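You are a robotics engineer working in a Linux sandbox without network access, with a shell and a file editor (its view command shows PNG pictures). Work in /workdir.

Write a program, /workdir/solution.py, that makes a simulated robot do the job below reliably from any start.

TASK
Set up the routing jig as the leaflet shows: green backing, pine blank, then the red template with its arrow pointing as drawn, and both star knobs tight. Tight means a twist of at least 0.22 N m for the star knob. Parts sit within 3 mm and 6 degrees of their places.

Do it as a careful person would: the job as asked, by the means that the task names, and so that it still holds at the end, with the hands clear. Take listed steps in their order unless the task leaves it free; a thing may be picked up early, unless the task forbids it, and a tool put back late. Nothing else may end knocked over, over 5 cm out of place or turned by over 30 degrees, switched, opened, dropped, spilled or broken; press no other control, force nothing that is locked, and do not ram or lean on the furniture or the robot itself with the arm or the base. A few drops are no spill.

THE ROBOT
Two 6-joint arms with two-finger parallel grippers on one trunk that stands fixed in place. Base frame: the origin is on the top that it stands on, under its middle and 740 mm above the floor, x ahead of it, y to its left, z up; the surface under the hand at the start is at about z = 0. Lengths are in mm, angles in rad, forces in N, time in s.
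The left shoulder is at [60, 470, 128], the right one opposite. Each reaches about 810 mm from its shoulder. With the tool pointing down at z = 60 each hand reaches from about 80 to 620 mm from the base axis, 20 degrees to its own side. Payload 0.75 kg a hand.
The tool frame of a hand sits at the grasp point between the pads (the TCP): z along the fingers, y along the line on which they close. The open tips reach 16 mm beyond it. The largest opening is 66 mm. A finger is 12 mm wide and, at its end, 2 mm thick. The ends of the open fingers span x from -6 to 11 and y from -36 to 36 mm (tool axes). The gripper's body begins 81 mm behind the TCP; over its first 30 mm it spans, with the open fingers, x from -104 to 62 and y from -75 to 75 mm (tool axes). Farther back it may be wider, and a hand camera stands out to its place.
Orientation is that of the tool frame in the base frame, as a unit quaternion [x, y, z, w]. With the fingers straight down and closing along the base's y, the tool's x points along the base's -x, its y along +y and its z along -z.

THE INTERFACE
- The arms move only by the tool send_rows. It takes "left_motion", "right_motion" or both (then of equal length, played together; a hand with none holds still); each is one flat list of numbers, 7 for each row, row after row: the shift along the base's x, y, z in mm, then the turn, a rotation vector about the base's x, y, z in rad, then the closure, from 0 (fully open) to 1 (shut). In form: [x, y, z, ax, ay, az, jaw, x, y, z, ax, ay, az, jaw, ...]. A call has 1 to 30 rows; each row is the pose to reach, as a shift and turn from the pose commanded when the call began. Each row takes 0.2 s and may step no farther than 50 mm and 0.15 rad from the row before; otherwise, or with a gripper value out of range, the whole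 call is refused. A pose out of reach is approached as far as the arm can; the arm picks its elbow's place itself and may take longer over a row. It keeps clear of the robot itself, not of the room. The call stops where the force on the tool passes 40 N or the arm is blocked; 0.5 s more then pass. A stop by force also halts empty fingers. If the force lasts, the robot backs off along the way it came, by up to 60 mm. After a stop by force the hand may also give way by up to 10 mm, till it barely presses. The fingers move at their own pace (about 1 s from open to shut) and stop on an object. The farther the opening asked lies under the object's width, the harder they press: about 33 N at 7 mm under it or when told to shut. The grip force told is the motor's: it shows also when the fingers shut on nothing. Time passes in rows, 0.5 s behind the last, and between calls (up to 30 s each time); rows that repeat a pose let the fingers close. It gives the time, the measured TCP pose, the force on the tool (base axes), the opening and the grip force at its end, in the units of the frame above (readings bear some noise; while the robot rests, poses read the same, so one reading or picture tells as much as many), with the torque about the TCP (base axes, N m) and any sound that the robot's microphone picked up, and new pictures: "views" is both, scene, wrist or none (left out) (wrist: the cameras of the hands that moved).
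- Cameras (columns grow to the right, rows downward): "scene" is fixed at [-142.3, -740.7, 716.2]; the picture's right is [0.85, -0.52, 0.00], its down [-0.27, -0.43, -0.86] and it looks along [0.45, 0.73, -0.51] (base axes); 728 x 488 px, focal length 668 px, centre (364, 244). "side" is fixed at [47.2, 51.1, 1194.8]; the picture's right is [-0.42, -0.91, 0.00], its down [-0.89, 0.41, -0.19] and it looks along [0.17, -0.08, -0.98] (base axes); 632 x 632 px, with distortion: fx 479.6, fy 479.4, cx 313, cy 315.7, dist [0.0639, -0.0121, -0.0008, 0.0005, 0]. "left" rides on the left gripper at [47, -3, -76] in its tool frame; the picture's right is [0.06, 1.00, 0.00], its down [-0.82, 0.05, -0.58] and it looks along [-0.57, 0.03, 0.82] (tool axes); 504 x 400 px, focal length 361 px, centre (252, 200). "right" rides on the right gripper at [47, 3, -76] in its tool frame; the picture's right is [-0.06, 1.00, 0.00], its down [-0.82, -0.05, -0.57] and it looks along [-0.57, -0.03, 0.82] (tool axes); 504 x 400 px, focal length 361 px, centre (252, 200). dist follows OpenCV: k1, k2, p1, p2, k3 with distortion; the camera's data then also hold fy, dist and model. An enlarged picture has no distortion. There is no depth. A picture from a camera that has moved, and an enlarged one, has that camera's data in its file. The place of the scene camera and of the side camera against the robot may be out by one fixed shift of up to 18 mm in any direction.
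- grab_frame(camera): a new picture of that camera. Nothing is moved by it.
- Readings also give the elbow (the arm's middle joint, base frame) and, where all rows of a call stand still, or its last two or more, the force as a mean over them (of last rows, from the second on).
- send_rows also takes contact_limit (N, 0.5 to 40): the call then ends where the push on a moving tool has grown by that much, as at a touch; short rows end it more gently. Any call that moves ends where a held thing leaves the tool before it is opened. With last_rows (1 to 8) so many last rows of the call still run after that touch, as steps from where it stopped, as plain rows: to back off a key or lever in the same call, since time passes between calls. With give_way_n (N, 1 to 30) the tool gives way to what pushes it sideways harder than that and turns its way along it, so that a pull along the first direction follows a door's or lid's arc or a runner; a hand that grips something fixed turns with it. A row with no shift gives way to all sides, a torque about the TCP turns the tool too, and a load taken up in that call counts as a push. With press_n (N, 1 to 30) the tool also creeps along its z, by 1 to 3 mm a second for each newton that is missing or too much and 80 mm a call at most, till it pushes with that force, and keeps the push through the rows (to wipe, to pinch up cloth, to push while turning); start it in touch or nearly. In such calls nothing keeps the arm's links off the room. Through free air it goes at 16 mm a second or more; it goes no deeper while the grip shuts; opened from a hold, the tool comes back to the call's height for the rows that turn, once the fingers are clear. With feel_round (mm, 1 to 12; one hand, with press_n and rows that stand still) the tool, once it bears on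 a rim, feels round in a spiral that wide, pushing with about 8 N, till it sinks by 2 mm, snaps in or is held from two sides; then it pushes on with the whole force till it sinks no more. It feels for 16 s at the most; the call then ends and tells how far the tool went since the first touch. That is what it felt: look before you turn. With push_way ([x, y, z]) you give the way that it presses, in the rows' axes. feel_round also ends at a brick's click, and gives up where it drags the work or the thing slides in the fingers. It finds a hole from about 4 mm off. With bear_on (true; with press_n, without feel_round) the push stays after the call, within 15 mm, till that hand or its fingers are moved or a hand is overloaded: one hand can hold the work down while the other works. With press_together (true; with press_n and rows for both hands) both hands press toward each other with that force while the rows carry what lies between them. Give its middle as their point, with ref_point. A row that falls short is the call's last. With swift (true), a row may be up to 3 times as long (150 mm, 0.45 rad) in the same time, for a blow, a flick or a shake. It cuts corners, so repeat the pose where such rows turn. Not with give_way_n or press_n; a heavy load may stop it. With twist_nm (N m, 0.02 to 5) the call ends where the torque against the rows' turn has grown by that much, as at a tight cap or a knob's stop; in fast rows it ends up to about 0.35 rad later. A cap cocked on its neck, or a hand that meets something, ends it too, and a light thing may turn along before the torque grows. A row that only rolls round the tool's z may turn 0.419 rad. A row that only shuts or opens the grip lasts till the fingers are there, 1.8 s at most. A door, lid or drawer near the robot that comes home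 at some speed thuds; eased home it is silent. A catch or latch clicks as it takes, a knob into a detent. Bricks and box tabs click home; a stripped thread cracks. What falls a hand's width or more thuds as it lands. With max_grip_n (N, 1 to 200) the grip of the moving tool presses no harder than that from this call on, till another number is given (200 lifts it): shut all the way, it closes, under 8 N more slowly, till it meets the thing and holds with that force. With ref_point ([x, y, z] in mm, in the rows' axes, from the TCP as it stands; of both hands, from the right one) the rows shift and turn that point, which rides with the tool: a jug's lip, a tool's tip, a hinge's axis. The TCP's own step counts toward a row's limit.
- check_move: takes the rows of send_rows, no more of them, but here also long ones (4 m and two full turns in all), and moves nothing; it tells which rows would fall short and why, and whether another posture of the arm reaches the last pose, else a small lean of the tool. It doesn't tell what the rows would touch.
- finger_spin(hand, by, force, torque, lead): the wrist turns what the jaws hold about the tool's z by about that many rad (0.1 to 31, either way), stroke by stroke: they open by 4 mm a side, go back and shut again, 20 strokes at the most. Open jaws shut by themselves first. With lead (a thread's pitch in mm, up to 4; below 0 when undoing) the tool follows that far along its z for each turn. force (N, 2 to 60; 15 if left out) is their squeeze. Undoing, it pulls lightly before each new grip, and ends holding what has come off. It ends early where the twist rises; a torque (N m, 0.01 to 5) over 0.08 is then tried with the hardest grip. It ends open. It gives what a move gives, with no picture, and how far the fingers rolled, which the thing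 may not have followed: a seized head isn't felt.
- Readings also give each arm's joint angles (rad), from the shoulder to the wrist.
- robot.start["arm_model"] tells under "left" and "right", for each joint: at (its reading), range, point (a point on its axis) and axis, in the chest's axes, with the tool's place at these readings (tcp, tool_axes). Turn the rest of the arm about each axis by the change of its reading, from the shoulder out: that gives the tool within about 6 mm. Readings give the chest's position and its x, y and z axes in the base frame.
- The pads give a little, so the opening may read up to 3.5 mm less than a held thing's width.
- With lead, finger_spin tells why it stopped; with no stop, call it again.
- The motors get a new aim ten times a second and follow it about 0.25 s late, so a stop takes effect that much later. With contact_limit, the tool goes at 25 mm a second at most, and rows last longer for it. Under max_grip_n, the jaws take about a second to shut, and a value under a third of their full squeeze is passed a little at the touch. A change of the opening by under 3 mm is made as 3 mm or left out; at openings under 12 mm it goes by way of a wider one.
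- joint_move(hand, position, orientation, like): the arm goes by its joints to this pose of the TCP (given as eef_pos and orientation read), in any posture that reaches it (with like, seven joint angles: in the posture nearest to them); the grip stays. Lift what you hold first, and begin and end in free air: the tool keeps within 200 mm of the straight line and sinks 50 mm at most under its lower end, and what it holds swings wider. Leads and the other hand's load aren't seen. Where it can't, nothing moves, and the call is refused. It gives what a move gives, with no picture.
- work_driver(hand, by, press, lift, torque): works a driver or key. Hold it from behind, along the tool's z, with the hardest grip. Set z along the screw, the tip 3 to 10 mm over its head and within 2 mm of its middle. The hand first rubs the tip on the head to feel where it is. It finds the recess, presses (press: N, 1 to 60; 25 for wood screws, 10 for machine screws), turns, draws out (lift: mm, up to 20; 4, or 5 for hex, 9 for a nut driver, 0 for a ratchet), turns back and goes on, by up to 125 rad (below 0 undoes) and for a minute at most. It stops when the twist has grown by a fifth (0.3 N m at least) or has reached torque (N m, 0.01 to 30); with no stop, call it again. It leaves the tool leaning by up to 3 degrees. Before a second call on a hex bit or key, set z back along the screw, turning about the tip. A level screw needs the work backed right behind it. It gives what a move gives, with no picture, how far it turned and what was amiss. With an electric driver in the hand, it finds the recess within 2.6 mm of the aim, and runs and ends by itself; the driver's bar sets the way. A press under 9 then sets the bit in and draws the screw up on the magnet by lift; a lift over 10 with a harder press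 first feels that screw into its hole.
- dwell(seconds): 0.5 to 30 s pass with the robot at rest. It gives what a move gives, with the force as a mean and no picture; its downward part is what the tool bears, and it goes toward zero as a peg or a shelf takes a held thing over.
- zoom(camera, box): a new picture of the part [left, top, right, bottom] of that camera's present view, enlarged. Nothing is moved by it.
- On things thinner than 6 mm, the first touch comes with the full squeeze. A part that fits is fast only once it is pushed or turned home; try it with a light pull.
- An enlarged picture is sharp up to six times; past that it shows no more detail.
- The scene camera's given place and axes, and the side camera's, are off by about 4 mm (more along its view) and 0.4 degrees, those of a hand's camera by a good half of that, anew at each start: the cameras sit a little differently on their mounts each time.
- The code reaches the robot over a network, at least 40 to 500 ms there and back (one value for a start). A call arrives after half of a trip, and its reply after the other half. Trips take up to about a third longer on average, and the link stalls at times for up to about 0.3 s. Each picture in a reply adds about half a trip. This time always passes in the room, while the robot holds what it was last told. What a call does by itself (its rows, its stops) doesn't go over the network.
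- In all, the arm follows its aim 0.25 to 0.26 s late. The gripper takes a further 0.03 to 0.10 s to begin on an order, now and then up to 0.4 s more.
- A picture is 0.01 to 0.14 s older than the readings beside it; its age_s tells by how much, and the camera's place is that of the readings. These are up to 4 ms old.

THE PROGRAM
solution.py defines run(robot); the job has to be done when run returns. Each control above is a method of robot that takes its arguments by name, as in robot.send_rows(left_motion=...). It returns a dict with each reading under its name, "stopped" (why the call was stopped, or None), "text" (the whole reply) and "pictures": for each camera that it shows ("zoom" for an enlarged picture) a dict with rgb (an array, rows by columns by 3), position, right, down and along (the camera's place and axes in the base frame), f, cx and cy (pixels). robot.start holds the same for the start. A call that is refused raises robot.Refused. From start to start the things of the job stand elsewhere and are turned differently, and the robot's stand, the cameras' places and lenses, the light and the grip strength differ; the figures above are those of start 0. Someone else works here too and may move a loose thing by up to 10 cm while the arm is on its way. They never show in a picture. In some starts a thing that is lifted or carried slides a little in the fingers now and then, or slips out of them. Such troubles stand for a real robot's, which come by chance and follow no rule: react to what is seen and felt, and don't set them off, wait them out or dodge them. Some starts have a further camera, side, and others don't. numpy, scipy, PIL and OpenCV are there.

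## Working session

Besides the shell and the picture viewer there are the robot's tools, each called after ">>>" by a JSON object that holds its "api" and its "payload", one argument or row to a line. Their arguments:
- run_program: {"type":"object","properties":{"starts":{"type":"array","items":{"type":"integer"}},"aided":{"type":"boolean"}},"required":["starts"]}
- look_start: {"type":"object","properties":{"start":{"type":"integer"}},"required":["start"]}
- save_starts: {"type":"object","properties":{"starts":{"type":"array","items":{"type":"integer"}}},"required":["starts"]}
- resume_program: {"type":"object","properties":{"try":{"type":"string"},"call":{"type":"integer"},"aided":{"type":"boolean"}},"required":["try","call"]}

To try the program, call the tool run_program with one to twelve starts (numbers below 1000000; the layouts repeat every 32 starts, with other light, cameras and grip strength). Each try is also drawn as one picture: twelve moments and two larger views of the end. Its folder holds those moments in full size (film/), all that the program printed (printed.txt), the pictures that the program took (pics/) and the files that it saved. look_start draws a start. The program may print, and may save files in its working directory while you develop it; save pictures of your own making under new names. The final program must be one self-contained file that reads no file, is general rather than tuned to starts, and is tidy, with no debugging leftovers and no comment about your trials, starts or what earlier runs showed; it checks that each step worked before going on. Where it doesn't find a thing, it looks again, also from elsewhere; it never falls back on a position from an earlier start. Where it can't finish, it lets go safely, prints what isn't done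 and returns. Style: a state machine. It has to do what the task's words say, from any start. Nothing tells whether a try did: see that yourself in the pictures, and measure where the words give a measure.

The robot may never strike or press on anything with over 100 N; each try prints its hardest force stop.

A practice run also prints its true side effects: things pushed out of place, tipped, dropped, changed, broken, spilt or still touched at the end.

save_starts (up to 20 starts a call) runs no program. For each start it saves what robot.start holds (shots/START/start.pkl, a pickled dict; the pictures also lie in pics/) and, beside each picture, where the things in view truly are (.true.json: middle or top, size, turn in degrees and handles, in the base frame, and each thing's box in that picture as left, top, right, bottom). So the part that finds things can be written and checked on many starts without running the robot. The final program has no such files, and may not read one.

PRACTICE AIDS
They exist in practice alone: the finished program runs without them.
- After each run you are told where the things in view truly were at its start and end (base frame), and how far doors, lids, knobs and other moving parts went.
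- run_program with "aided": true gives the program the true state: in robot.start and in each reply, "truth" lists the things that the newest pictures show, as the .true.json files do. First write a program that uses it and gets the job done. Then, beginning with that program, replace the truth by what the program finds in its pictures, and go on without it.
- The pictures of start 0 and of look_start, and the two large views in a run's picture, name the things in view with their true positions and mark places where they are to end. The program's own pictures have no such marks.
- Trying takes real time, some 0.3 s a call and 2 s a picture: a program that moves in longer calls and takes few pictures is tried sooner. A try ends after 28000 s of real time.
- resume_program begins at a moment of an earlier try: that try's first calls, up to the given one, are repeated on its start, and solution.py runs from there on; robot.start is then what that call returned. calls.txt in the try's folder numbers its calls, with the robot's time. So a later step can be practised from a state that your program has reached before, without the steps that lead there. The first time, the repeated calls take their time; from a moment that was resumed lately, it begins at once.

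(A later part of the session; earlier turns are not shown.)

```bash
cd /workdir; cat src/30_view.py src/40_things.py
```

```text
# ----------------------------------------------------------------------------
# Pictures, and fitting a thing's edges to them.
# ----------------------------------------------------------------------------

def finger_hulls(opening):
    """The corners of both fingers and of their carriers, in the tool's frame."""
    finger = np.array([[8.3, 0, 16.1], [8.3, 2.2, 16.1], [-1.5, 0, 16.1], [-1.5, 2.2, 16.1],
                       [22.6, 0, -52], [22.6, 29.5, -52], [-12.9, 0, -52], [-12.9, 29.5, -52]])
    carrier = np.array([[x, y, z] for x, z in ((23, -40), (0, -40), (-12, -52)) for y in (8, 90)])
    return [(hull + [0, opening / 2, 0]) * [1, way, 1] for hull in (finger, carrier) for way in (1, -1)]


def sample(image, pixels):
    """The image's values at an array of (column, row) places."""
    flat = pixels.reshape(-1, pixels.shape[-2], 2).astype(np.float32)
    values = cv2.remap(image, flat, None, cv2.INTER_LINEAR, borderMode=cv2.BORDER_REPLICATE)
    return values.reshape(pixels.shape[:-1] + image.shape[2:])


def tints(rgb):
    """Lightness, redness and yellowness, as logarithms."""
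    r, g, b = np.moveaxis(np.log(rgb + 6.0), -1, 0)
    return np.stack([(r + g + b) / 3, r - g, g - b], -1)


class View:
    """A hand camera's picture and the joint readings at which it was taken."""

    def __init__(self, arm, picture, q, opening=None):
        self.arm, self.q = arm, q
        self.f, self.centre = picture["f"], np.array([picture["cx"], picture["cy"]]) - 0.5
        self.rgb = cv2.GaussianBlur(picture["rgb"].astype(np.float32), (0, 0), 0.7)
        self.free = np.ones(self.rgb.shape[:2], np.uint8)
        if opening is not None:
            self.free = self.without([apply(self.tool, hull) for hull in finger_hulls(opening)], 3)

    @property
    def tool(self):
        return self.arm.chain.forward(self.q + self.arm.offset)

    @property
    def pose(self):
        return self.tool @ self.arm.mount

    def bench_tint(self):
        """The commonest dull colour of the picture."""
        values = tints(self.rgb[::4, ::4][self.free[::4, ::4] > 0])
        values = values[np.abs(values[:, 1:]).max(1) < 0.22]
        grey = np.median(values, axis=0)
        for _ in range(5):
            near = np.argsort(np.abs((values - grey) * [0.1, 1, 1]).sum(1))
            grey = np.median(values[near[:len(near) // 2 + 1]], axis=0)
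        return grey

    def tint(self, rgb):
        """The tints of colours against that of the bench."""
        return tints(rgb) - self.arm.grey

    def project(self, points, camera=None):
        seen = apply(inverse(self.pose if camera is None else camera), points)
        return self.centre + self.f * seen[..., :2] / np.maximum(seen[..., 2:], 1.0)

    def at_height(self, pixels, height):
        """Where the rays through pixels meet a level plane."""
        camera = self.pose
        flat = (np.asarray(pixels, float) - self.centre) / self.f
        rays = flat @ camera[:3, :2].T + camera[:3, 2]
        return camera[:3, 3] + rays * (height - camera[2, 3]) / np.minimum(rays[..., 2:], -0.05)

    def without(self, hulls, margin=2):
        """The mask of free pixels, less those that convex things hide."""
        free, camera = self.free.copy(), self.pose
        for hull in hulls:
            ahead = hull[apply(inverse(camera), hull)[:, 2] > 5]
            if len(ahead) > 2:
                outline = cv2.convexHull(np.round(self.project(ahead, camera)).astype(np.int32))
                cv2.fillConvexPoly(free, outline, 0)
                cv2.polylines(free, [outline], True, 0, 2 * margin)
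        return free

    def shows(self, pixels, free=None):
        free = self.free if free is None else free
        u, v = np.moveaxis(np.round(pixels).astype(int), -1, 0)
        rows, columns = free.shape
        inside = (u > 2) & (u < columns - 3) & (v > 2) & (v < rows - 3)
        return inside & (free[v.clip(0, rows - 1), u.clip(0, columns - 1)] > 0)


OUTLINE, CREASE, HOLE, INLAY = range(4)


class Prism:
    """A flat outline, given as points and outward normals, drawn out along z. Its edges are eased."""

    def __init__(self, outline, low, high, ease=0.0):
        self.points, self.normals = outline
        self.low, self.high, self.ease = low, high, ease
        self.hull = np.vstack([self.points + UP * low, self.points + UP * high])

    def edges(self, eye):
        """Points, directions, outward ways and kinds of the edges that an eye sees."""
        facing = ((eye - self.points) * self.normals).sum(1) > 0
        parts = []
        for z, way in ((self.high, 1), (self.low, -1)):
            cap = (eye[2] - z) * way > 0
            seen = facing | cap
            parts.append((self.points[seen] + UP * z, np.cross(UP, self.normals[seen]), self.normals[seen],
                          np.tile(UP * way, (seen.sum(), 1)), np.where(facing & cap, CREASE, OUTLINE)[seen]))
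        heights = np.arange(self.low + 1.5, self.high - 1, 2.0)
        for i in np.flatnonzero(facing != np.roll(facing, 1)):
            ways = np.tile([UP, self.normals[i], self.normals[i - 1]], (len(heights), 1, 1))
            parts.append(((self.points[i] + self.points[i - 1]) / 2 + heights[:, None] * UP,
                          *np.moveaxis(ways, 1, 0), np.full(len(heights), OUTLINE)))
        points, along, one, other, kinds = map(np.concatenate, zip(*parts))
        across = unit(np.cross(along, points - eye))
        across *= np.where((across * (one + other)).sum(1, keepdims=True) < 0, -1, 1)
        rounding = np.where(kinds[:, None] == CREASE, unit(one + other), across)
        inward = (one + other) / (1 + (one * other).sum(1, keepdims=True))
        return points + self.ease * (rounding - inward), along, np.where(kinds[:, None] == CREASE, one, across), kinds


class Mark:
    """An outline on the face at height z: a hole's rim, or the border of another colour."""

    def __init__(self, outline, z, kind=HOLE, way=1):
        self.points, self.normals = outline
        self.z, self.kind, self.way = z, kind, way

    def edges(self, eye):
        count = len(self.points) if unit(eye - UP * self.z)[2] * self.way > 0.12 else 0
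        return (self.points[:count] + UP * self.z, np.cross(UP, self.normals[:count]),
                self.normals[:count], np.full(count, self.kind))


class Pin(Prism):
    """A rod under a thing, which shows only from the side."""

    def edges(self, eye):
        side_on = abs(eye[1]) > 2 * (eye[2] - self.high)
        return tuple(part[:len(part) * int(side_on)] for part in super().edges(eye))


class Silhouette:
    """A prism of a black thing, whose edges show only against what lies round the whole thing.

    inside tells which points lie in that thing. Seen steeply, within some angle of the z axis, all edges show.
    """

    def __init__(self, prism, inside, steep=0.0):
        self.prism, self.inside, self.steep = prism, inside, steep

    def edges(self, eye):
        points, _, out, _ = parts = self.prism.edges(eye)
        if abs(unit(eye)[2]) > math.cos(self.steep):
            return parts
        rays = (points + 1.2 * out)[:, None] + unit(points - eye)[:, None] * np.arange(-36, 37, 1.5)[:, None]
        seen = ~self.inside(rays).any(1)
        return tuple(part[seen] for part in parts)


class Lines:
    """Straight stretches of an outline: (start, end, outward way) each."""

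    def __init__(self, lines, step=2.0):
        rows = [(point, unit(np.subtract(b, a)), out) for a, b, out in lines
                for point in np.linspace(a, b, round(math.dist(a, b) / step) + 2)[1:-1]]
        self.rows = np.array(rows, float)

    def edges(self, eye):
        return (*np.moveaxis(self.rows, 1, 0), np.full(len(self.rows), OUTLINE))


def circle(radius, x=0.0, y=0.0, count=32):
    angles = np.arange(count) * 2 * math.pi / count
    normals = np.c_[np.cos(angles), np.sin(angles), np.zeros(count)]
    return radius * normals + [x, y, 0], normals


def polygon(corners, step=4.0):
    """Points along the sides of a polygon whose corners run anticlockwise."""
    corners = np.c_[corners, np.zeros(len(corners))]
    points, normals = [], []
    for a, b in zip(corners, np.roll(corners, -1, 0)):
        count = max(9, round(np.linalg.norm(b - a) / step))
        points.append(np.linspace(a, b, count))
        normals.append(np.tile(unit(np.cross(b - a, UP)), (count, 1)))
    return np.vstack(points), np.vstack(normals)


def rectangle(length, width, step=4.0):
    return polygon(np.array([[1, 1], [-1, 1], [-1, -1], [1, -1]]) * [length / 2, width / 2], step)


class Edges:
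    """For each visible edge point of a thing, the colour steps found across it in one view."""

    def __init__(self, kind, place, view, free, spread, widest):
        camera = view.pose
        eye = apply(inverse(place), camera[:3, 3])
        points, along, out, kinds = map(np.concatenate, zip(*[e.edges(eye) for e in kind.edges]))
        to_image = inverse(place) @ camera
        pixels = view.project(points, to_image)
        seen = view.shows(pixels, free)
        self.total, self.count = len(points), int(seen.sum())
        if not self.count:
            return
        points, along, out, kinds, pixels = (v[seen] for v in (points, along, out, kinds, pixels))
        tangent = view.project(points + 0.05 * along, to_image) - pixels
        self.weight = np.clip(np.linalg.norm(tangent, axis=1) / 0.05, 0.2, 1.0)
        tangent = unit(tangent)
        normal = tangent[:, ::-1] * [1, -1]
        normal *= np.where((normal * (view.project(points + 0.05 * out, to_image) - pixels)).sum(1) < 0, -1, 1)[:, None]
        moves = np.array([view.project(points + 0.01 * axis, to_image) - pixels for axis in np.eye(3)])
        slope = (moves * normal).sum(2).T / 0.01
        self.slope = np.c_[slope, np.cross(points, slope), (slope * out).sum(1) * (kinds == OUTLINE)]
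        self.doubt = np.sqrt(((self.slope[:, :6] @ spread) * self.slope[:, :6]).sum(1))
        reach = int(np.clip(2.5 * self.doubt.max() + 2, 3, widest))
        steps = np.arange(-reach - 3, reach + 3.1, 0.5)
        line = pixels[:, None] + steps[:, None] * normal[:, None]
        colours = sum(sample(view.rgb, line + k * tangent[:, None]) for k in (-1.2, 0, 1.2)) / 3
        step = colours[:, 7:-5] - colours[:, 5:-7]
        height = np.linalg.norm(step, axis=2)
        inner, outer = view.tint(colours[:, 1:-11]), view.tint(colours[:, 11:-1])
        like_in, like_out = kind.likeness(inner), kind.likeness(outer)
        fitting = np.choose(kinds[:, None], [
            (0.1 + 0.9 * like_in) * (1 - 0.6 * like_out),
            0.05 + 0.45 * np.maximum(like_in, like_out),
            (0.1 + 0.9 * like_out) * np.where(step.sum(2) > 0, 1, 0.8 * (1 - like_in)),
            np.clip(inner[..., 2] - outer[..., 2], 0, 0.3) / 0.3])
        contrast = height / (0.05 * colours[:, 6:-6].sum(2) / 3 + 4)
        value = (fitting * contrast ** 2 / (1 + contrast ** 2) * view.shows(line[:, 6:-6], free))[:, 1:-1]
        before, top, after = height[:, :-2], height[:, 1:-1], height[:, 2:]
        value *= (top >= before) & (top > after)
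        exact = steps[7:-7] + 0.25 * (after - before) / np.maximum(2 * top - before - after, 1e-6)
        best = np.argsort(-value, axis=1)[:, :5]
        self.offsets = np.take_along_axis(exact, best, 1)
        self.values = np.take_along_axis(value, best, 1)
        self.pixels, self.normal, self.kinds = pixels, normal, kinds


class Fit:
    """The pose at which a thing's edges best match some views, near an expected pose.

    spread is the covariance of that pose, as a shift and turn in the thing's own frame.
    Light makes an outline look a little wider or narrower: that is a seventh unknown.
    """

    SWELL = 0.25

    def __init__(self, kind, expected, spread, views, hulls=(), tries=24, widest=30):
        self.pose, self.spread, self.information = expected, spread, np.zeros((6, 6))
        self.support, self.seen, self.merit = 0.0, 0.0, -1e9
        masks = [view.without(hulls) for view in views]
        prior = np.eye(7) / self.SWELL ** 2
        prior[:6, :6] = np.linalg.inv(spread)
        draws = np.random.default_rng(0).standard_normal((tries, 7)) @ np.linalg.cholesky(np.linalg.inv(prior)).T
        for scale in (1.0, 0.3, 0.05):
            found = [Edges(kind, self.pose, view, free, spread * scale ** 2, widest)
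                     for view, free in zip(views, masks)]
            found = [e for e in found if e.count]
            if sum(e.count for e in found) < 12:
                return
            slope, offsets, values, weight, wide = (
                np.concatenate([getattr(e, name) for e in found])
                for name in ("slope", "offsets", "values", "weight", "doubt"))
            here = np.r_[six_of(inverse(expected) @ self.pose), 0]
            moves = np.vstack([np.zeros(7), draws[:int(tries * scale ** 2)] * scale])
            for width in np.geomspace(max(min(np.median(wide), widest / 2) * 0.6, 0.8), 0.6, 9):
                misses = offsets - (moves @ slope.T)[..., None]
                share = values * np.exp(-0.5 * (misses / width) ** 2)
                match = share.sum(2)
                share *= (weight / (match + 0.08))[..., None] / (width ** 2 + 0.3)
                information = np.einsum("tn,ni,nj->tij", share.sum(2), slope, slope, optimize=True)
                pull = (share * misses).sum(2) @ slope - (moves + here) @ prior
                moves += np.linalg.solve(information + prior, pull[..., None])[..., 0]
            stray = (((moves + here) @ prior) * (moves + here)).sum(1)
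            best = int(np.argmax(np.log1p(match / 0.15) @ weight - stray))
            self.pose = self.pose @ nudge(moves[best, :6])
        self.spread = np.linalg.inv(information[best] + prior)[:6, :6]
        self.information = np.linalg.inv(self.spread) - prior[:6, :6]
        self.support = float(np.average(match[best] > 0.12, weights=weight))
        self.seen = sum(e.count / e.total for e in found)
        self.merit = float(weight @ (np.minimum(match[best], 0.5) - 0.15) - stray[best] / 4)


def spread_of(*deviations):
    """A covariance from three deviations in mm and three in degrees."""
    return np.diag(np.r_[deviations[:3], np.radians(deviations[3:])] ** 2)

# ----------------------------------------------------------------------------
# The things of the job. A thing's frame is at the middle of its top face.
# ----------------------------------------------------------------------------

def rise(value, low, high):
    return np.clip((value - low) / (high - low), 0, 1)


def dull(t):
    return 1 - rise(np.hypot(t[..., 1], t[..., 2]), 0.12, 0.22)


def pale_wood(t):
    return (rise(t[..., 1] + t[..., 2], 0.2, 0.33) * rise(t[..., 2] - t[..., 1], -0.03, 0.04)
            * (1 - rise(t[..., 2], 0.5, 0.7)))


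def dark_wood(t):
    return rise(t[..., 1], 0.13, 0.21) * rise(t[..., 1] - t[..., 2], -0.04, 0.02) * (1 - rise(t[..., 1], 0.45, 0.6))


def red(t):
    return rise(t[..., 1] - t[..., 2], 0.2, 0.45)


def green(t):
    return rise(-t[..., 1], 0.1, 0.22)


def brass(t):
    return rise(t[..., 2] - t[..., 1], 0.14, 0.3) * rise(t[..., 2], 0.3, 0.45) * rise(t[..., 1], -0.15, -0.05)


def white(t):
    return dull(t) * rise(t[..., 0], -0.3, 0.3)


def ivory(t):
    return (1 - rise(np.hypot(t[..., 1], t[..., 2]), 0.2, 0.32)) * rise(t[..., 0], -0.6, 0.1)


def steel(t):
    return dull(t) * (0.6 + 0.4 * rise(np.abs(t[..., 0]), 0.1, 0.4))


def black(t):
    return dull(t) * (1 - rise(t[..., 0], -0.6, 0.1))


LOBE = np.array([(-30, 13.6), (-21, 14.6), (-12, 16.2), (-6, 17.4), (0, 18.0), (6, 17.4), (12, 16.2), (21, 14.6)])
STAR_HEIGHT, HUB_RADIUS = 14.0, 9.0


def star():
    """The outline of a knob's six lobes."""
    corners = np.array([rot_z(rad(turn + angle))[:, 0] * radius for turn in range(0, 360, 60) for angle, radius in LOBE])
    following = np.roll(corners, -1, 0)
    return (corners + following) / 2, unit(np.cross(following - corners, UP))


def in_knob(points):
    x, y, z = np.moveaxis(points, -1, 0)
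    radius = np.where(z > -STAR_HEIGHT, np.interp(np.degrees(np.arctan2(y, x)), *LOBE.T, period=60), HUB_RADIUS)
    return (np.hypot(x, y) < radius) & (-24 < z) & (z < 0)


def block(length, width, low, high, x=0.0, y=0.0):
    """A solid for clearance checks: its frame, its half sizes and whether it is round."""
    return pose([x, y, (low + high) / 2]), np.array([length, width, high - low]) / 2, False


def rod(radius, low, high, x=0.0, y=0.0):
    return pose([x, y, (low + high) / 2]), np.array([radius, radius, (high - low) / 2]), True


def skin(half, is_round, step=14.0):
    """Points along the rims of a solid, at several heights."""
    rim = circle(half[0], count=12)[0] if is_round else rectangle(2 * half[0], 2 * half[1], step)[0]
    return np.vstack([rim + UP * z for z in np.linspace(-half[2], half[2], 2 + int(half[2] / 15))])


class Kind:
    """What one sort of thing looks like and how much room it takes."""

    def __init__(self, name, size, likeness, edges=None, solids=None):
        self.name, self.size, self.likeness = name, np.array(size, float), likeness
        length, width, self.height = size
        self.edges = edges or [Prism(rectangle(length, width), -self.height, 0, 0.6)]
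        self.solids = solids or [block(length, width, -self.height, 0)]
        self.round = self.solids[0][2]
        self.middle = np.array([0, 0, -self.height / 2])
        self.hulls = [apply(frame, skin(half, is_round)) for frame, half, is_round in self.solids]
        self.points = np.vstack(self.hulls)

    def resting(self, turn, place, floor=0.0):
        """The pose, in some attitude, with the middle over a place and the lowest point on a floor."""
        return pose([*(place - (turn @ self.middle)[:2]), floor - (self.points @ turn[2]).min()], turn)


BASE_HEIGHT = 18.0
STUD_HEIGHT = 57.0
PIN_HOLES = [(38.4, 60.0), (38.4, -60.0)]
PEG_HOLES = [(-35.2, 45.0), (-35.2, -45.0)]
STUDS = [(0.0, 79.5), (0.0, -79.5)]
ARROW = [(-52, -7), (20, -7), (20, -18), (54, 0), (20, 18), (20, 7), (-52, 7)]

BASE = Kind("base", (140, 250, 18), pale_wood,
            [Prism(rectangle(140, 250, 6), -18, 0)]
            + [Mark(circle(4.25, *hole, 20), -0.6) for hole in PIN_HOLES]
            + [Mark(circle(6.3, *hole, 24), -0.6) for hole in PEG_HOLES],
            [block(140, 250, -18, 0)] + [rod(3, 0, STUD_HEIGHT, *stud) for stud in STUDS])
FENCE = Kind("fence", (160, 20, 35), steel,
             [Prism(rectangle(160, 20), -24, 0, 0.9)] + [Pin(circle(4, x, 0, 12), -34.5, -25) for x in (60, -60)],
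             [block(160, 20, -24, 0), rod(4, -35, -24, 60), rod(4, -35, -24, -60)])
PEG = Kind("peg", (12, 12, 40), brass,
           [Prism(circle(6), -39, -1), Mark(circle(5), 0, CREASE), Mark(circle(5), -40, CREASE, -1)], [rod(6, -40, 0)])
BACKING = Kind("backing", (150, 56, 12), green)
BLANK = Kind("blank", (150, 56, 19), pale_wood)
TEMPLATE = Kind("template", (192, 54, 8), red,
                [Prism(rectangle(192, 54), -8, 0, 0.6), Mark(polygon(ARROW, 3), 0)]
                + [Mark(circle(3.4, x, 0, 16), -0.3) for _, x in STUDS])
COLLAR = Kind("collar", (22, 22, 10), ivory,
              [Prism(circle(11, count=40), -10, 0), Mark(circle(3.3, count=20), 0), Mark(circle(3.3, count=20), -10, way=-1)],
              [rod(11, -10, 0)])
KNOB = Kind("knob", (36, 32, 24), black,
            [Silhouette(Prism(star(), -STAR_HEIGHT, 0, 1.2), in_knob, rad(50)), Mark(circle(5.03), 0, INLAY),
             Silhouette(Prism(circle(HUB_RADIUS), -24, -STAR_HEIGHT, 0.5), in_knob), Mark(circle(3.1, count=16), -24, way=-1)],
            [rod(18, -STAR_HEIGHT, 0), rod(HUB_RADIUS, -24, -STAR_HEIGHT)])
BOARDS = (BACKING, BLANK, TEMPLATE)
HOLDER = Kind("holder", (180, 94, 20), dark_wood)
LEAFLET = Kind("leaflet", (297, 420, 1), white, [Mark(rectangle(297, 420, 8), 0, OUTLINE)],
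               [block(357, 420, -110, 0, -30)])
REST = Kind("template rest", (124, 50, 12), dark_wood)
FINGERS = Kind("fingers", (10, 70, 70), black, [Lines([
    (np.multiply(a, [1, way, 1]), np.multiply(b, [1, way, 1]), np.multiply(out, [1, way, 1]))
    for way in (1, -1) for a, b, out in (((8.3, 35.2, 16), (18, 53.7, -30), (1, 0, 0)),
                                         ((8.3, 33, 16), (-1.5, 33, 16.2), (0, -1, 0)),
                                         ((-1.5, 33, 16.2), (-10.9, 33, -40), (0, -1, 0)))], 1.2)])


class Solids:
    """A set of boxes and rods, placed in the room."""

    def __init__(self, placed):
        """placed: (pose, solids) pairs."""
        rows = [(inverse(place @ frame), half, is_round) for place, solids in placed
                for frame, half, is_round in solids]
        self.backs, self.halves, self.round = map(np.array, zip(*rows))

    def distance(self, points):
        """From each point to the nearest solid; below 0 inside one."""
        local = np.abs(points @ self.backs[:, :3, :3].transpose(0, 2, 1) + self.backs[:, None, :3, 3])
        local[self.round, :, 0] = np.hypot(local[self.round, :, 0], local[self.round, :, 1])
        local[self.round, :, 1] = -1e3
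        beyond = local - self.halves[:, None]
        outside = np.maximum(beyond, 0)
        return (np.sqrt(np.einsum("ijk,ijk->ij", outside, outside)) + np.minimum(beyond.max(2), 0)).min(0)

    def above_bench(self):
        """The same without the first solid, which is the bench itself."""
        rest = copy.copy(self)
        rest.backs, rest.halves, rest.round = self.backs[1:], self.halves[1:], self.round[1:]
        return rest

    def hide(self, eye, point):
        return self.distance(np.linspace(eye, point, 60)).min() < -1
```

```bash
cd /workdir; cat src/50_find.py src/55_detect.py
```

```text
# ----------------------------------------------------------------------------
# Finding the base, and calibrating the arms on it.
# ----------------------------------------------------------------------------

CELL = 2.0
BENCH = np.stack(np.meshgrid(np.arange(-60, 660, CELL), np.arange(-300, 720, CELL)), -1)


def overhead(views, height, value):
    """The mean over views of some value of their pixels, on a level plane; and how many saw it."""
    points = np.dstack([BENCH, np.full(BENCH.shape[:2], height)])
    total, count = np.zeros((2,) + BENCH.shape[:2], np.float32)
    for view in views:
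        pixels = view.project(points)
        seen = view.shows(pixels) & (np.linalg.norm(points - view.pose[:3, 3], axis=2) < 750)
        total += seen * sample(value(view).astype(np.float32), pixels)
        count += seen
    return total / np.maximum(count, 1), count


def stencil(length, width, yaw, rim):
    """A filter that takes the mean inside a turned rectangle, less the mean in a rim round it."""
    half = int(math.hypot(length + 2 * rim, width + 2 * rim) / 2 / CELL) + 1
    x, y = np.meshgrid(*[np.arange(-half, half + 1) * CELL] * 2)
    c, s = math.cos(yaw), math.sin(yaw)
    outside = np.maximum(np.abs(c * x + s * y) - length / 2, np.abs(c * y - s * x) - width / 2)
    inner, outer = outside < 0, (outside > 0) & (outside < rim)
    return (inner / inner.sum() - outer / outer.sum()).astype(np.float32)


def best_rectangles(image, length, width, yaws, count, rim=10.0):
    """The places and turns at which a rectangle stands out best in an overhead image."""
    scores = np.array([cv2.filter2D(image, -1, stencil(length, width, yaw, rim)) for yaw in yaws])
    best, turn = scores.max(0), scores.argmax(0)
    rows, columns = np.nonzero(best == cv2.dilate(best, np.ones((15, 15))))
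    order = np.argsort(-best[rows, columns])[:count]
    return [(best[r, c], BENCH[r, c], yaws[turn[r, c]]) for r, c in zip(rows[order], columns[order])]


def carried(m):
    """Turns a small shift and turn in a child frame m into the same in its parent."""
    r, (x, y, z) = m[:3, :3], m[:3, 3]
    cross = np.array([[0, -z, y], [z, 0, -x], [-y, x, 0]])
    return np.block([[r, cross @ r], [np.zeros((3, 3)), r]])


def learn_camera(arm, shots):
    """From pictures with the fingers open, learn the camera's colour cast and its place on the hand."""
    arm.grey = np.median([View(arm, picture, q, FULL_OPENING).bench_tint() for picture, q in shots], axis=0)
    blend = View(arm, {**shots[0][0], "rgb": np.mean([picture["rgb"] for picture, _ in shots], axis=0)}, arm.q)
    fit = Fit(FINGERS, blend.tool, spread_of(2.2, 2.2, 2.2, 0.25, 0.25, 0.25), [blend], tries=60)
    if fit.support > 0.6:
        arm.mount = arm.first_mount = inverse(fit.pose) @ blend.pose
    return [View(arm, picture, q, FULL_OPENING) for picture, q in shots]


class Calibration:
    """The joints' offsets, the cameras' mounts and the base's place, from sightings of the base."""

    DOUBT = np.r_[np.tile([0.04] * 6 + [0.6] * 3 + [0.004] * 3, 2), 25, 25, 0.005]
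    JITTER = spread_of(0.15, 0.15, 0.15, 0.05, 0.05, 0.05)

    def __init__(self, arms, place):
        self.arms, self.first_place = arms, place
        self.values, self.spread = np.zeros(27), np.diag(self.DOUBT ** 2)
        self.sightings = {}
        self.adopt(self.values)

    def adopt(self, values):
        for arm, own in zip(self.arms, (values[:12], values[12:24])):
            arm.offset, arm.mount = own[:6].copy(), arm.first_mount @ nudge(own[6:])
        self.base = pose([*(self.first_place + values[24:26]), BASE_HEIGHT], rot_z(values[26]))

    def jitter(self, view):
        """How much one view's own reading errors blur the base's pose."""
        carry = carried(inverse(self.base) @ view.tool)
        return carry @ self.JITTER @ carry.T

    def slopes(self, views):
        """How the base, as each view should see it, moves with each value."""
        back = [inverse(self.base) @ view.pose for view in views]
        slopes = np.zeros((len(views), 6, 27))
        for i, step in enumerate(np.diag(self.DOUBT) * 0.01):
            self.adopt(self.values + step)
            for k, view in enumerate(views):
                if i > 23 or view.arm is self.arms[i // 12]:
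                    slopes[k, :, i] = six_of(back[k] @ inverse(view.pose) @ self.base) / step[i]
        self.adopt(self.values)
        return slopes

    def sight(self, view, hulls=()):
        """Fit the base in a view, and keep the result if it is a good one."""
        slope = self.slopes([view])[0]
        spread = 2 * slope @ self.spread @ slope.T + 9 * self.jitter(view)
        fit = Fit(BASE, self.base, spread, [view], hulls, tries=60, widest=45)
        self.sightings.pop(view, None)
        if fit.seen > 0.15 and fit.support > 0.6:
            blurred = np.linalg.solve(np.eye(6) + fit.information @ self.jitter(view), fit.information)
            self.sightings[view] = (inverse(fit.pose) @ view.pose, (blurred + blurred.T) / 2)
        return fit

    def misfit(self, view):
        seen, information = self.sightings[view]
        miss = six_of(seen @ inverse(view.pose) @ self.base)
        return miss, miss @ information @ miss

    def solve(self, rounds=4):
        views = list(self.sightings)
        for turn in range(rounds):
            normal, pull = np.diag(self.DOUBT ** -2.0), -self.values / self.DOUBT ** 2
            for view, slope in zip(views, self.slopes(views)):
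                miss, size = self.misfit(view)
                trust = 1.0 if turn == 0 and rounds > 1 else 1 / (1 + size / 30)
                weighted = trust * slope.T @ self.sightings[view][1]
                normal += weighted @ slope
                pull -= weighted @ miss
            self.spread = np.linalg.inv(normal)
            self.values = self.values + self.spread @ pull
            self.adopt(self.values)

    def learn(self, views):
        """Take in views, those that show most of the base first."""
        def share(view):
            return view.shows(view.project(apply(self.base, BASE.edges[0].hull))).mean()

        for view in sorted(views, key=share, reverse=True):
            self.sight(view)
            self.solve()
        for view in views:
            self.sight(view)
        self.solve()


def rough_base(views):
    wood, _ = overhead(views, BASE_HEIGHT, lambda view: pale_wood(view.tint(view.rgb)))
    return best_rectangles(wood * (BENCH[..., 1] > -50), 140, 250, [0.0], 1, rim=25)[0][:2]

# ----------------------------------------------------------------------------
# Finding the loose things: guesses from colour, each then tried by its edges.
# ----------------------------------------------------------------------------

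RESTING = spread_of(3, 3, 2, 1.5, 1.5, 3)
LEANING = spread_of(4, 4, 6, 6, 6, 4)


def blobs(view, mask, height, least, most):
    """The pixels of each blob whose size, at this height, lies between two areas in square mm."""
    count, labels, stats, middles = cv2.connectedComponentsWithStats((mask & (view.free > 0)).astype(np.uint8))
    for i in range(1, count):
        away = np.linalg.norm(view.at_height(middles[i], height) - view.pose[:3, 3])
        if away < 650 and least < stats[i, cv2.CC_STAT_AREA] * (away / view.f) ** 2 < most:
            yield np.argwhere(labels == i)[:, ::-1].astype(float)


def lying(kind, middle, heading):
    """The pose of a round thing that lies on its side, its top toward the heading."""
    turn = rot_z(heading) @ rot_y(math.pi / 2)
    return pose(middle - turn @ kind.middle, turn)


def peg_guesses(view, floor):
    for pixels in blobs(view, brass(view.tint(view.rgb)) > 0.5, floor + 15, 70, 900):
        yield pose(view.at_height(pixels.mean(0), floor + 20) + UP * 20), spread_of(2, 2, 1.5, 2, 2, 1)
        ground = view.at_height(pixels, floor + 6)
        way = np.linalg.eigh(np.cov(ground.T))[1][:, -1]
        yield lying(PEG, ground.mean(0), math.atan2(way[1], way[0])), spread_of(1.5, 2, 2, 6, 2, 1)
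        yield pose(view.at_height(pixels.mean(0), floor + 20) + UP * 20), spread_of(8, 8, 3, 20, 20, 1)


def knob_guesses(view, floor):
    tint = view.tint(view.rgb)
    for pixels in blobs(view, tint[..., 2] - np.maximum(tint[..., 1], 0) * 0.5 > 0.25, floor + 24, 35, 220):
        for yaw in (0, rad(20), rad(40)):
            yield pose(view.at_height(pixels.mean(0), floor + 24), rot_z(yaw)), spread_of(1.5, 1.5, 1.5, 2, 2, 10)


def collar_guesses(view, floor):
    tint = view.tint(view.rgb)
    size = int(30 * view.f / view.pose[2, 3]) | 1
    light = cv2.morphologyEx(tint[..., 0].astype(np.float32), cv2.MORPH_TOPHAT, np.ones((size, size)))
    mask = cv2.morphologyEx(((light > 0.3) & (dull(tint) > 0.5)).astype(np.uint8), cv2.MORPH_OPEN, np.ones((3, 3)))
    for pixels in blobs(view, mask > 0, floor + 10, 130, 620):
        yield pose(view.at_height(pixels.mean(0), floor + 10)), spread_of(2.5, 2.5, 1.5, 2, 2, 1)


def fallen_guesses(kind, views, solids, floor):
    """Guesses for a knob or a collar on its face or on its rim: spots that stand out, tried in many attitudes."""
    def value(view):
        tint = view.tint(view.rgb)
        return np.clip(tint[..., 0] * (-1 if kind is KNOB else 1), -0.3, 0.7) * dull(tint)

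    side, spots = 0.95 * kind.size[0], []
    for view in views:
        for score, place, _ in best_rectangles(overhead([view], floor + 12, value)[0], side, side, [0.0], 6, 8):
            middle = np.r_[place, floor + 12]
            if score > 0.12 and 8 < solids.distance(middle[None])[0] < 19 and not solids.hide(view.pose[:3, 3], middle):
                spots.append((score, place, view))
    spots.sort(key=lambda spot: -spot[0])
    apart = [spot for i, spot in enumerate(spots) if all(math.dist(spot[1], other[1]) > 12 for other in spots[:i])]
    attitudes = ((180, 60, 20), (90, 360, 30), (64, 360, 30)) if kind is KNOB else ((90, 180, 30),)
    for _, place, view in apart[:4]:
        fits = [Fit(kind, kind.resting(rot_z(rad(heading)) @ rot_x(rad(lean)), place, floor),
                    spread_of(5, 5, 1.5, 2, 2, 10) if lean == 180 else spread_of(5, 3, 5, 4, 12, 4), [view], tries=60)
                for lean, span, step in attitudes for heading in range(0, span, step)]
        yield max(fits, key=lambda fit: fit.merit).pose, spread_of(2, 2, 2, 3, 3, 3)


def bar_guesses(kind, views, top, width):
    """Guesses for a long thing whose upper face is about so high and so wide."""
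    def value(view):
        tint = view.tint(view.rgb)
        if kind is FENCE:
            return np.clip(tint[..., 0], -0.4, 0.7) * dull(tint) - 0.3 * (1 - dull(tint))
        return kind.likeness(tint) - 0.3

    image, yaws = overhead(views, top, value)[0], np.radians(np.arange(0, 180, 4))
    for _, place, yaw in best_rectangles(image, kind.size[0], width, yaws, 6 if kind is FENCE else 3):
        for turn in (0, math.pi)[:1 + (kind is TEMPLATE)]:
            yield pose([*place, top], rot_z(yaw + turn))


def guesses(kind, views, solids, floor, fallen):
    """Poses and spreads to try, for a thing that rests on a surface at this height."""
    if kind.round:
        finder = {PEG: peg_guesses, KNOB: knob_guesses, COLLAR: collar_guesses}[kind]
        usual = [guess for view in views for guess in finder(view, floor)]
        return usual + list(fallen_guesses(kind, views, solids, floor) if fallen and kind is not PEG else [])
    _, width, height = kind.size
    if kind is FENCE:
        turns = [pose([0, 12 * way, -10], rot_x(-way * math.pi / 2)) for way in (1, -1)]
        turns += [pose([0, 0, -20], rot_x(math.pi))] * fallen
        return ([(place, spread_of(3, 3, 5, 3, 3, 3)) for place in bar_guesses(kind, views, floor + 39, width)]
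                + [(place @ turn, spread_of(3, 2, 3, 2, 3, 2))
                   for place in bar_guesses(kind, views, floor + width, width) for turn in turns])
    flat = [(place, LEANING if floor else RESTING) for place in bar_guesses(kind, views, floor + height, width)]
    if not fallen or floor or kind is TEMPLATE:
        return flat
    on_edge = pose([0, -height / 2, -width / 2], rot_x(math.pi / 2))
    return flat + [(place @ on_edge, spread_of(4, 2, 6, 2, 4, 2)) for place in bar_guesses(kind, views, width, height)]


def facing_views(kind, place, views, solids):
    """The nearest of the views that see a place."""
    middle = apply(place, kind.middle)
    ends = apply(place, kind.middle + np.outer([-0.4, 0, 0.4], [kind.size[0], 0, 0]))
    good = [view for view in views
            if view.shows(view.project(ends)).any() and not solids.hide(view.pose[:3, 3], middle + UP * 4)]
    return sorted(good, key=lambda view: np.linalg.norm(view.pose[:3, 3] - middle))[:4]


def detect(kind, views, bench, floors, fallen=False):
    """The places where a loose thing of a kind shows in the views, the surest first."""
    solids = bench.solids(*bench.loose(kind), fixed_only=not fallen)
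    others = [thing for thing in bench.things if thing.kind is not HOLDER and thing not in bench.loose(kind)]
    neighbours = Solids([(thing.pose, thing.kind.solids) for thing in others])
    twins = [thing.middle for thing in others if thing.kind is kind]

    def possible(place, seeing):
        """A thing is not inside another, does not float, and is not its twin in the jig seen at a wrong depth."""
        middle, points = apply(place, kind.middle), apply(place, kind.points)
        if fallen and (solids.distance(points).min() > 7 or neighbours.distance(points).min() < -4):
            return False
        eyes = [view.pose[:3, 3] for view in seeing]
        return solids.distance(middle[None])[0] > 1 and not any(
            all(np.linalg.norm(np.cross(unit(middle - eye), twin - eye)) < 8 for eye in eyes) for twin in twins)

    tried, fits = [], []
    for place, spread in (guess for floor in floors for guess in guesses(kind, views, solids, floor, fallen)):
        if any(np.array_equal(spread, other_spread) and np.abs(place - other)[:3, 3].max() < 4
               and np.abs(place - other)[:3, :3].max() < 0.15 for other, other_spread in tried):
            continue
        tried.append((place, spread))
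        seeing = facing_views(kind, place, views, solids)
        fit = Fit(kind, place, spread, seeing) if seeing else None
        if fit and fit.support > 0.55 and fit.seen > 0.4 and fit.merit > 5 and possible(fit.pose, seeing):
            fits.append(fit)
    found = []
    for fit in sorted(fits, key=lambda fit: -fit.merit):
        taken = Solids([(other.pose, kind.solids) for other in found]) if found else None
        if not taken or taken.distance(apply(fit.pose, [kind.middle]))[0] > kind.size[1] / 4:
            found.append(fit)
    return found


def find_leaflet(base, views):
    """The leaflet stands behind the base and leans back; it may stand to either side."""
    fits = [Fit(LEAFLET, base @ pose([155, y, -13.5], rot_y(rad(-60.7))) @ pose([148.5, 0, 0]),
                spread_of(4, 15, 8, 2, 0.5, 1.5), views) for y in range(-120, 121, 30)]
    return max(fits, key=lambda fit: fit.merit)
```

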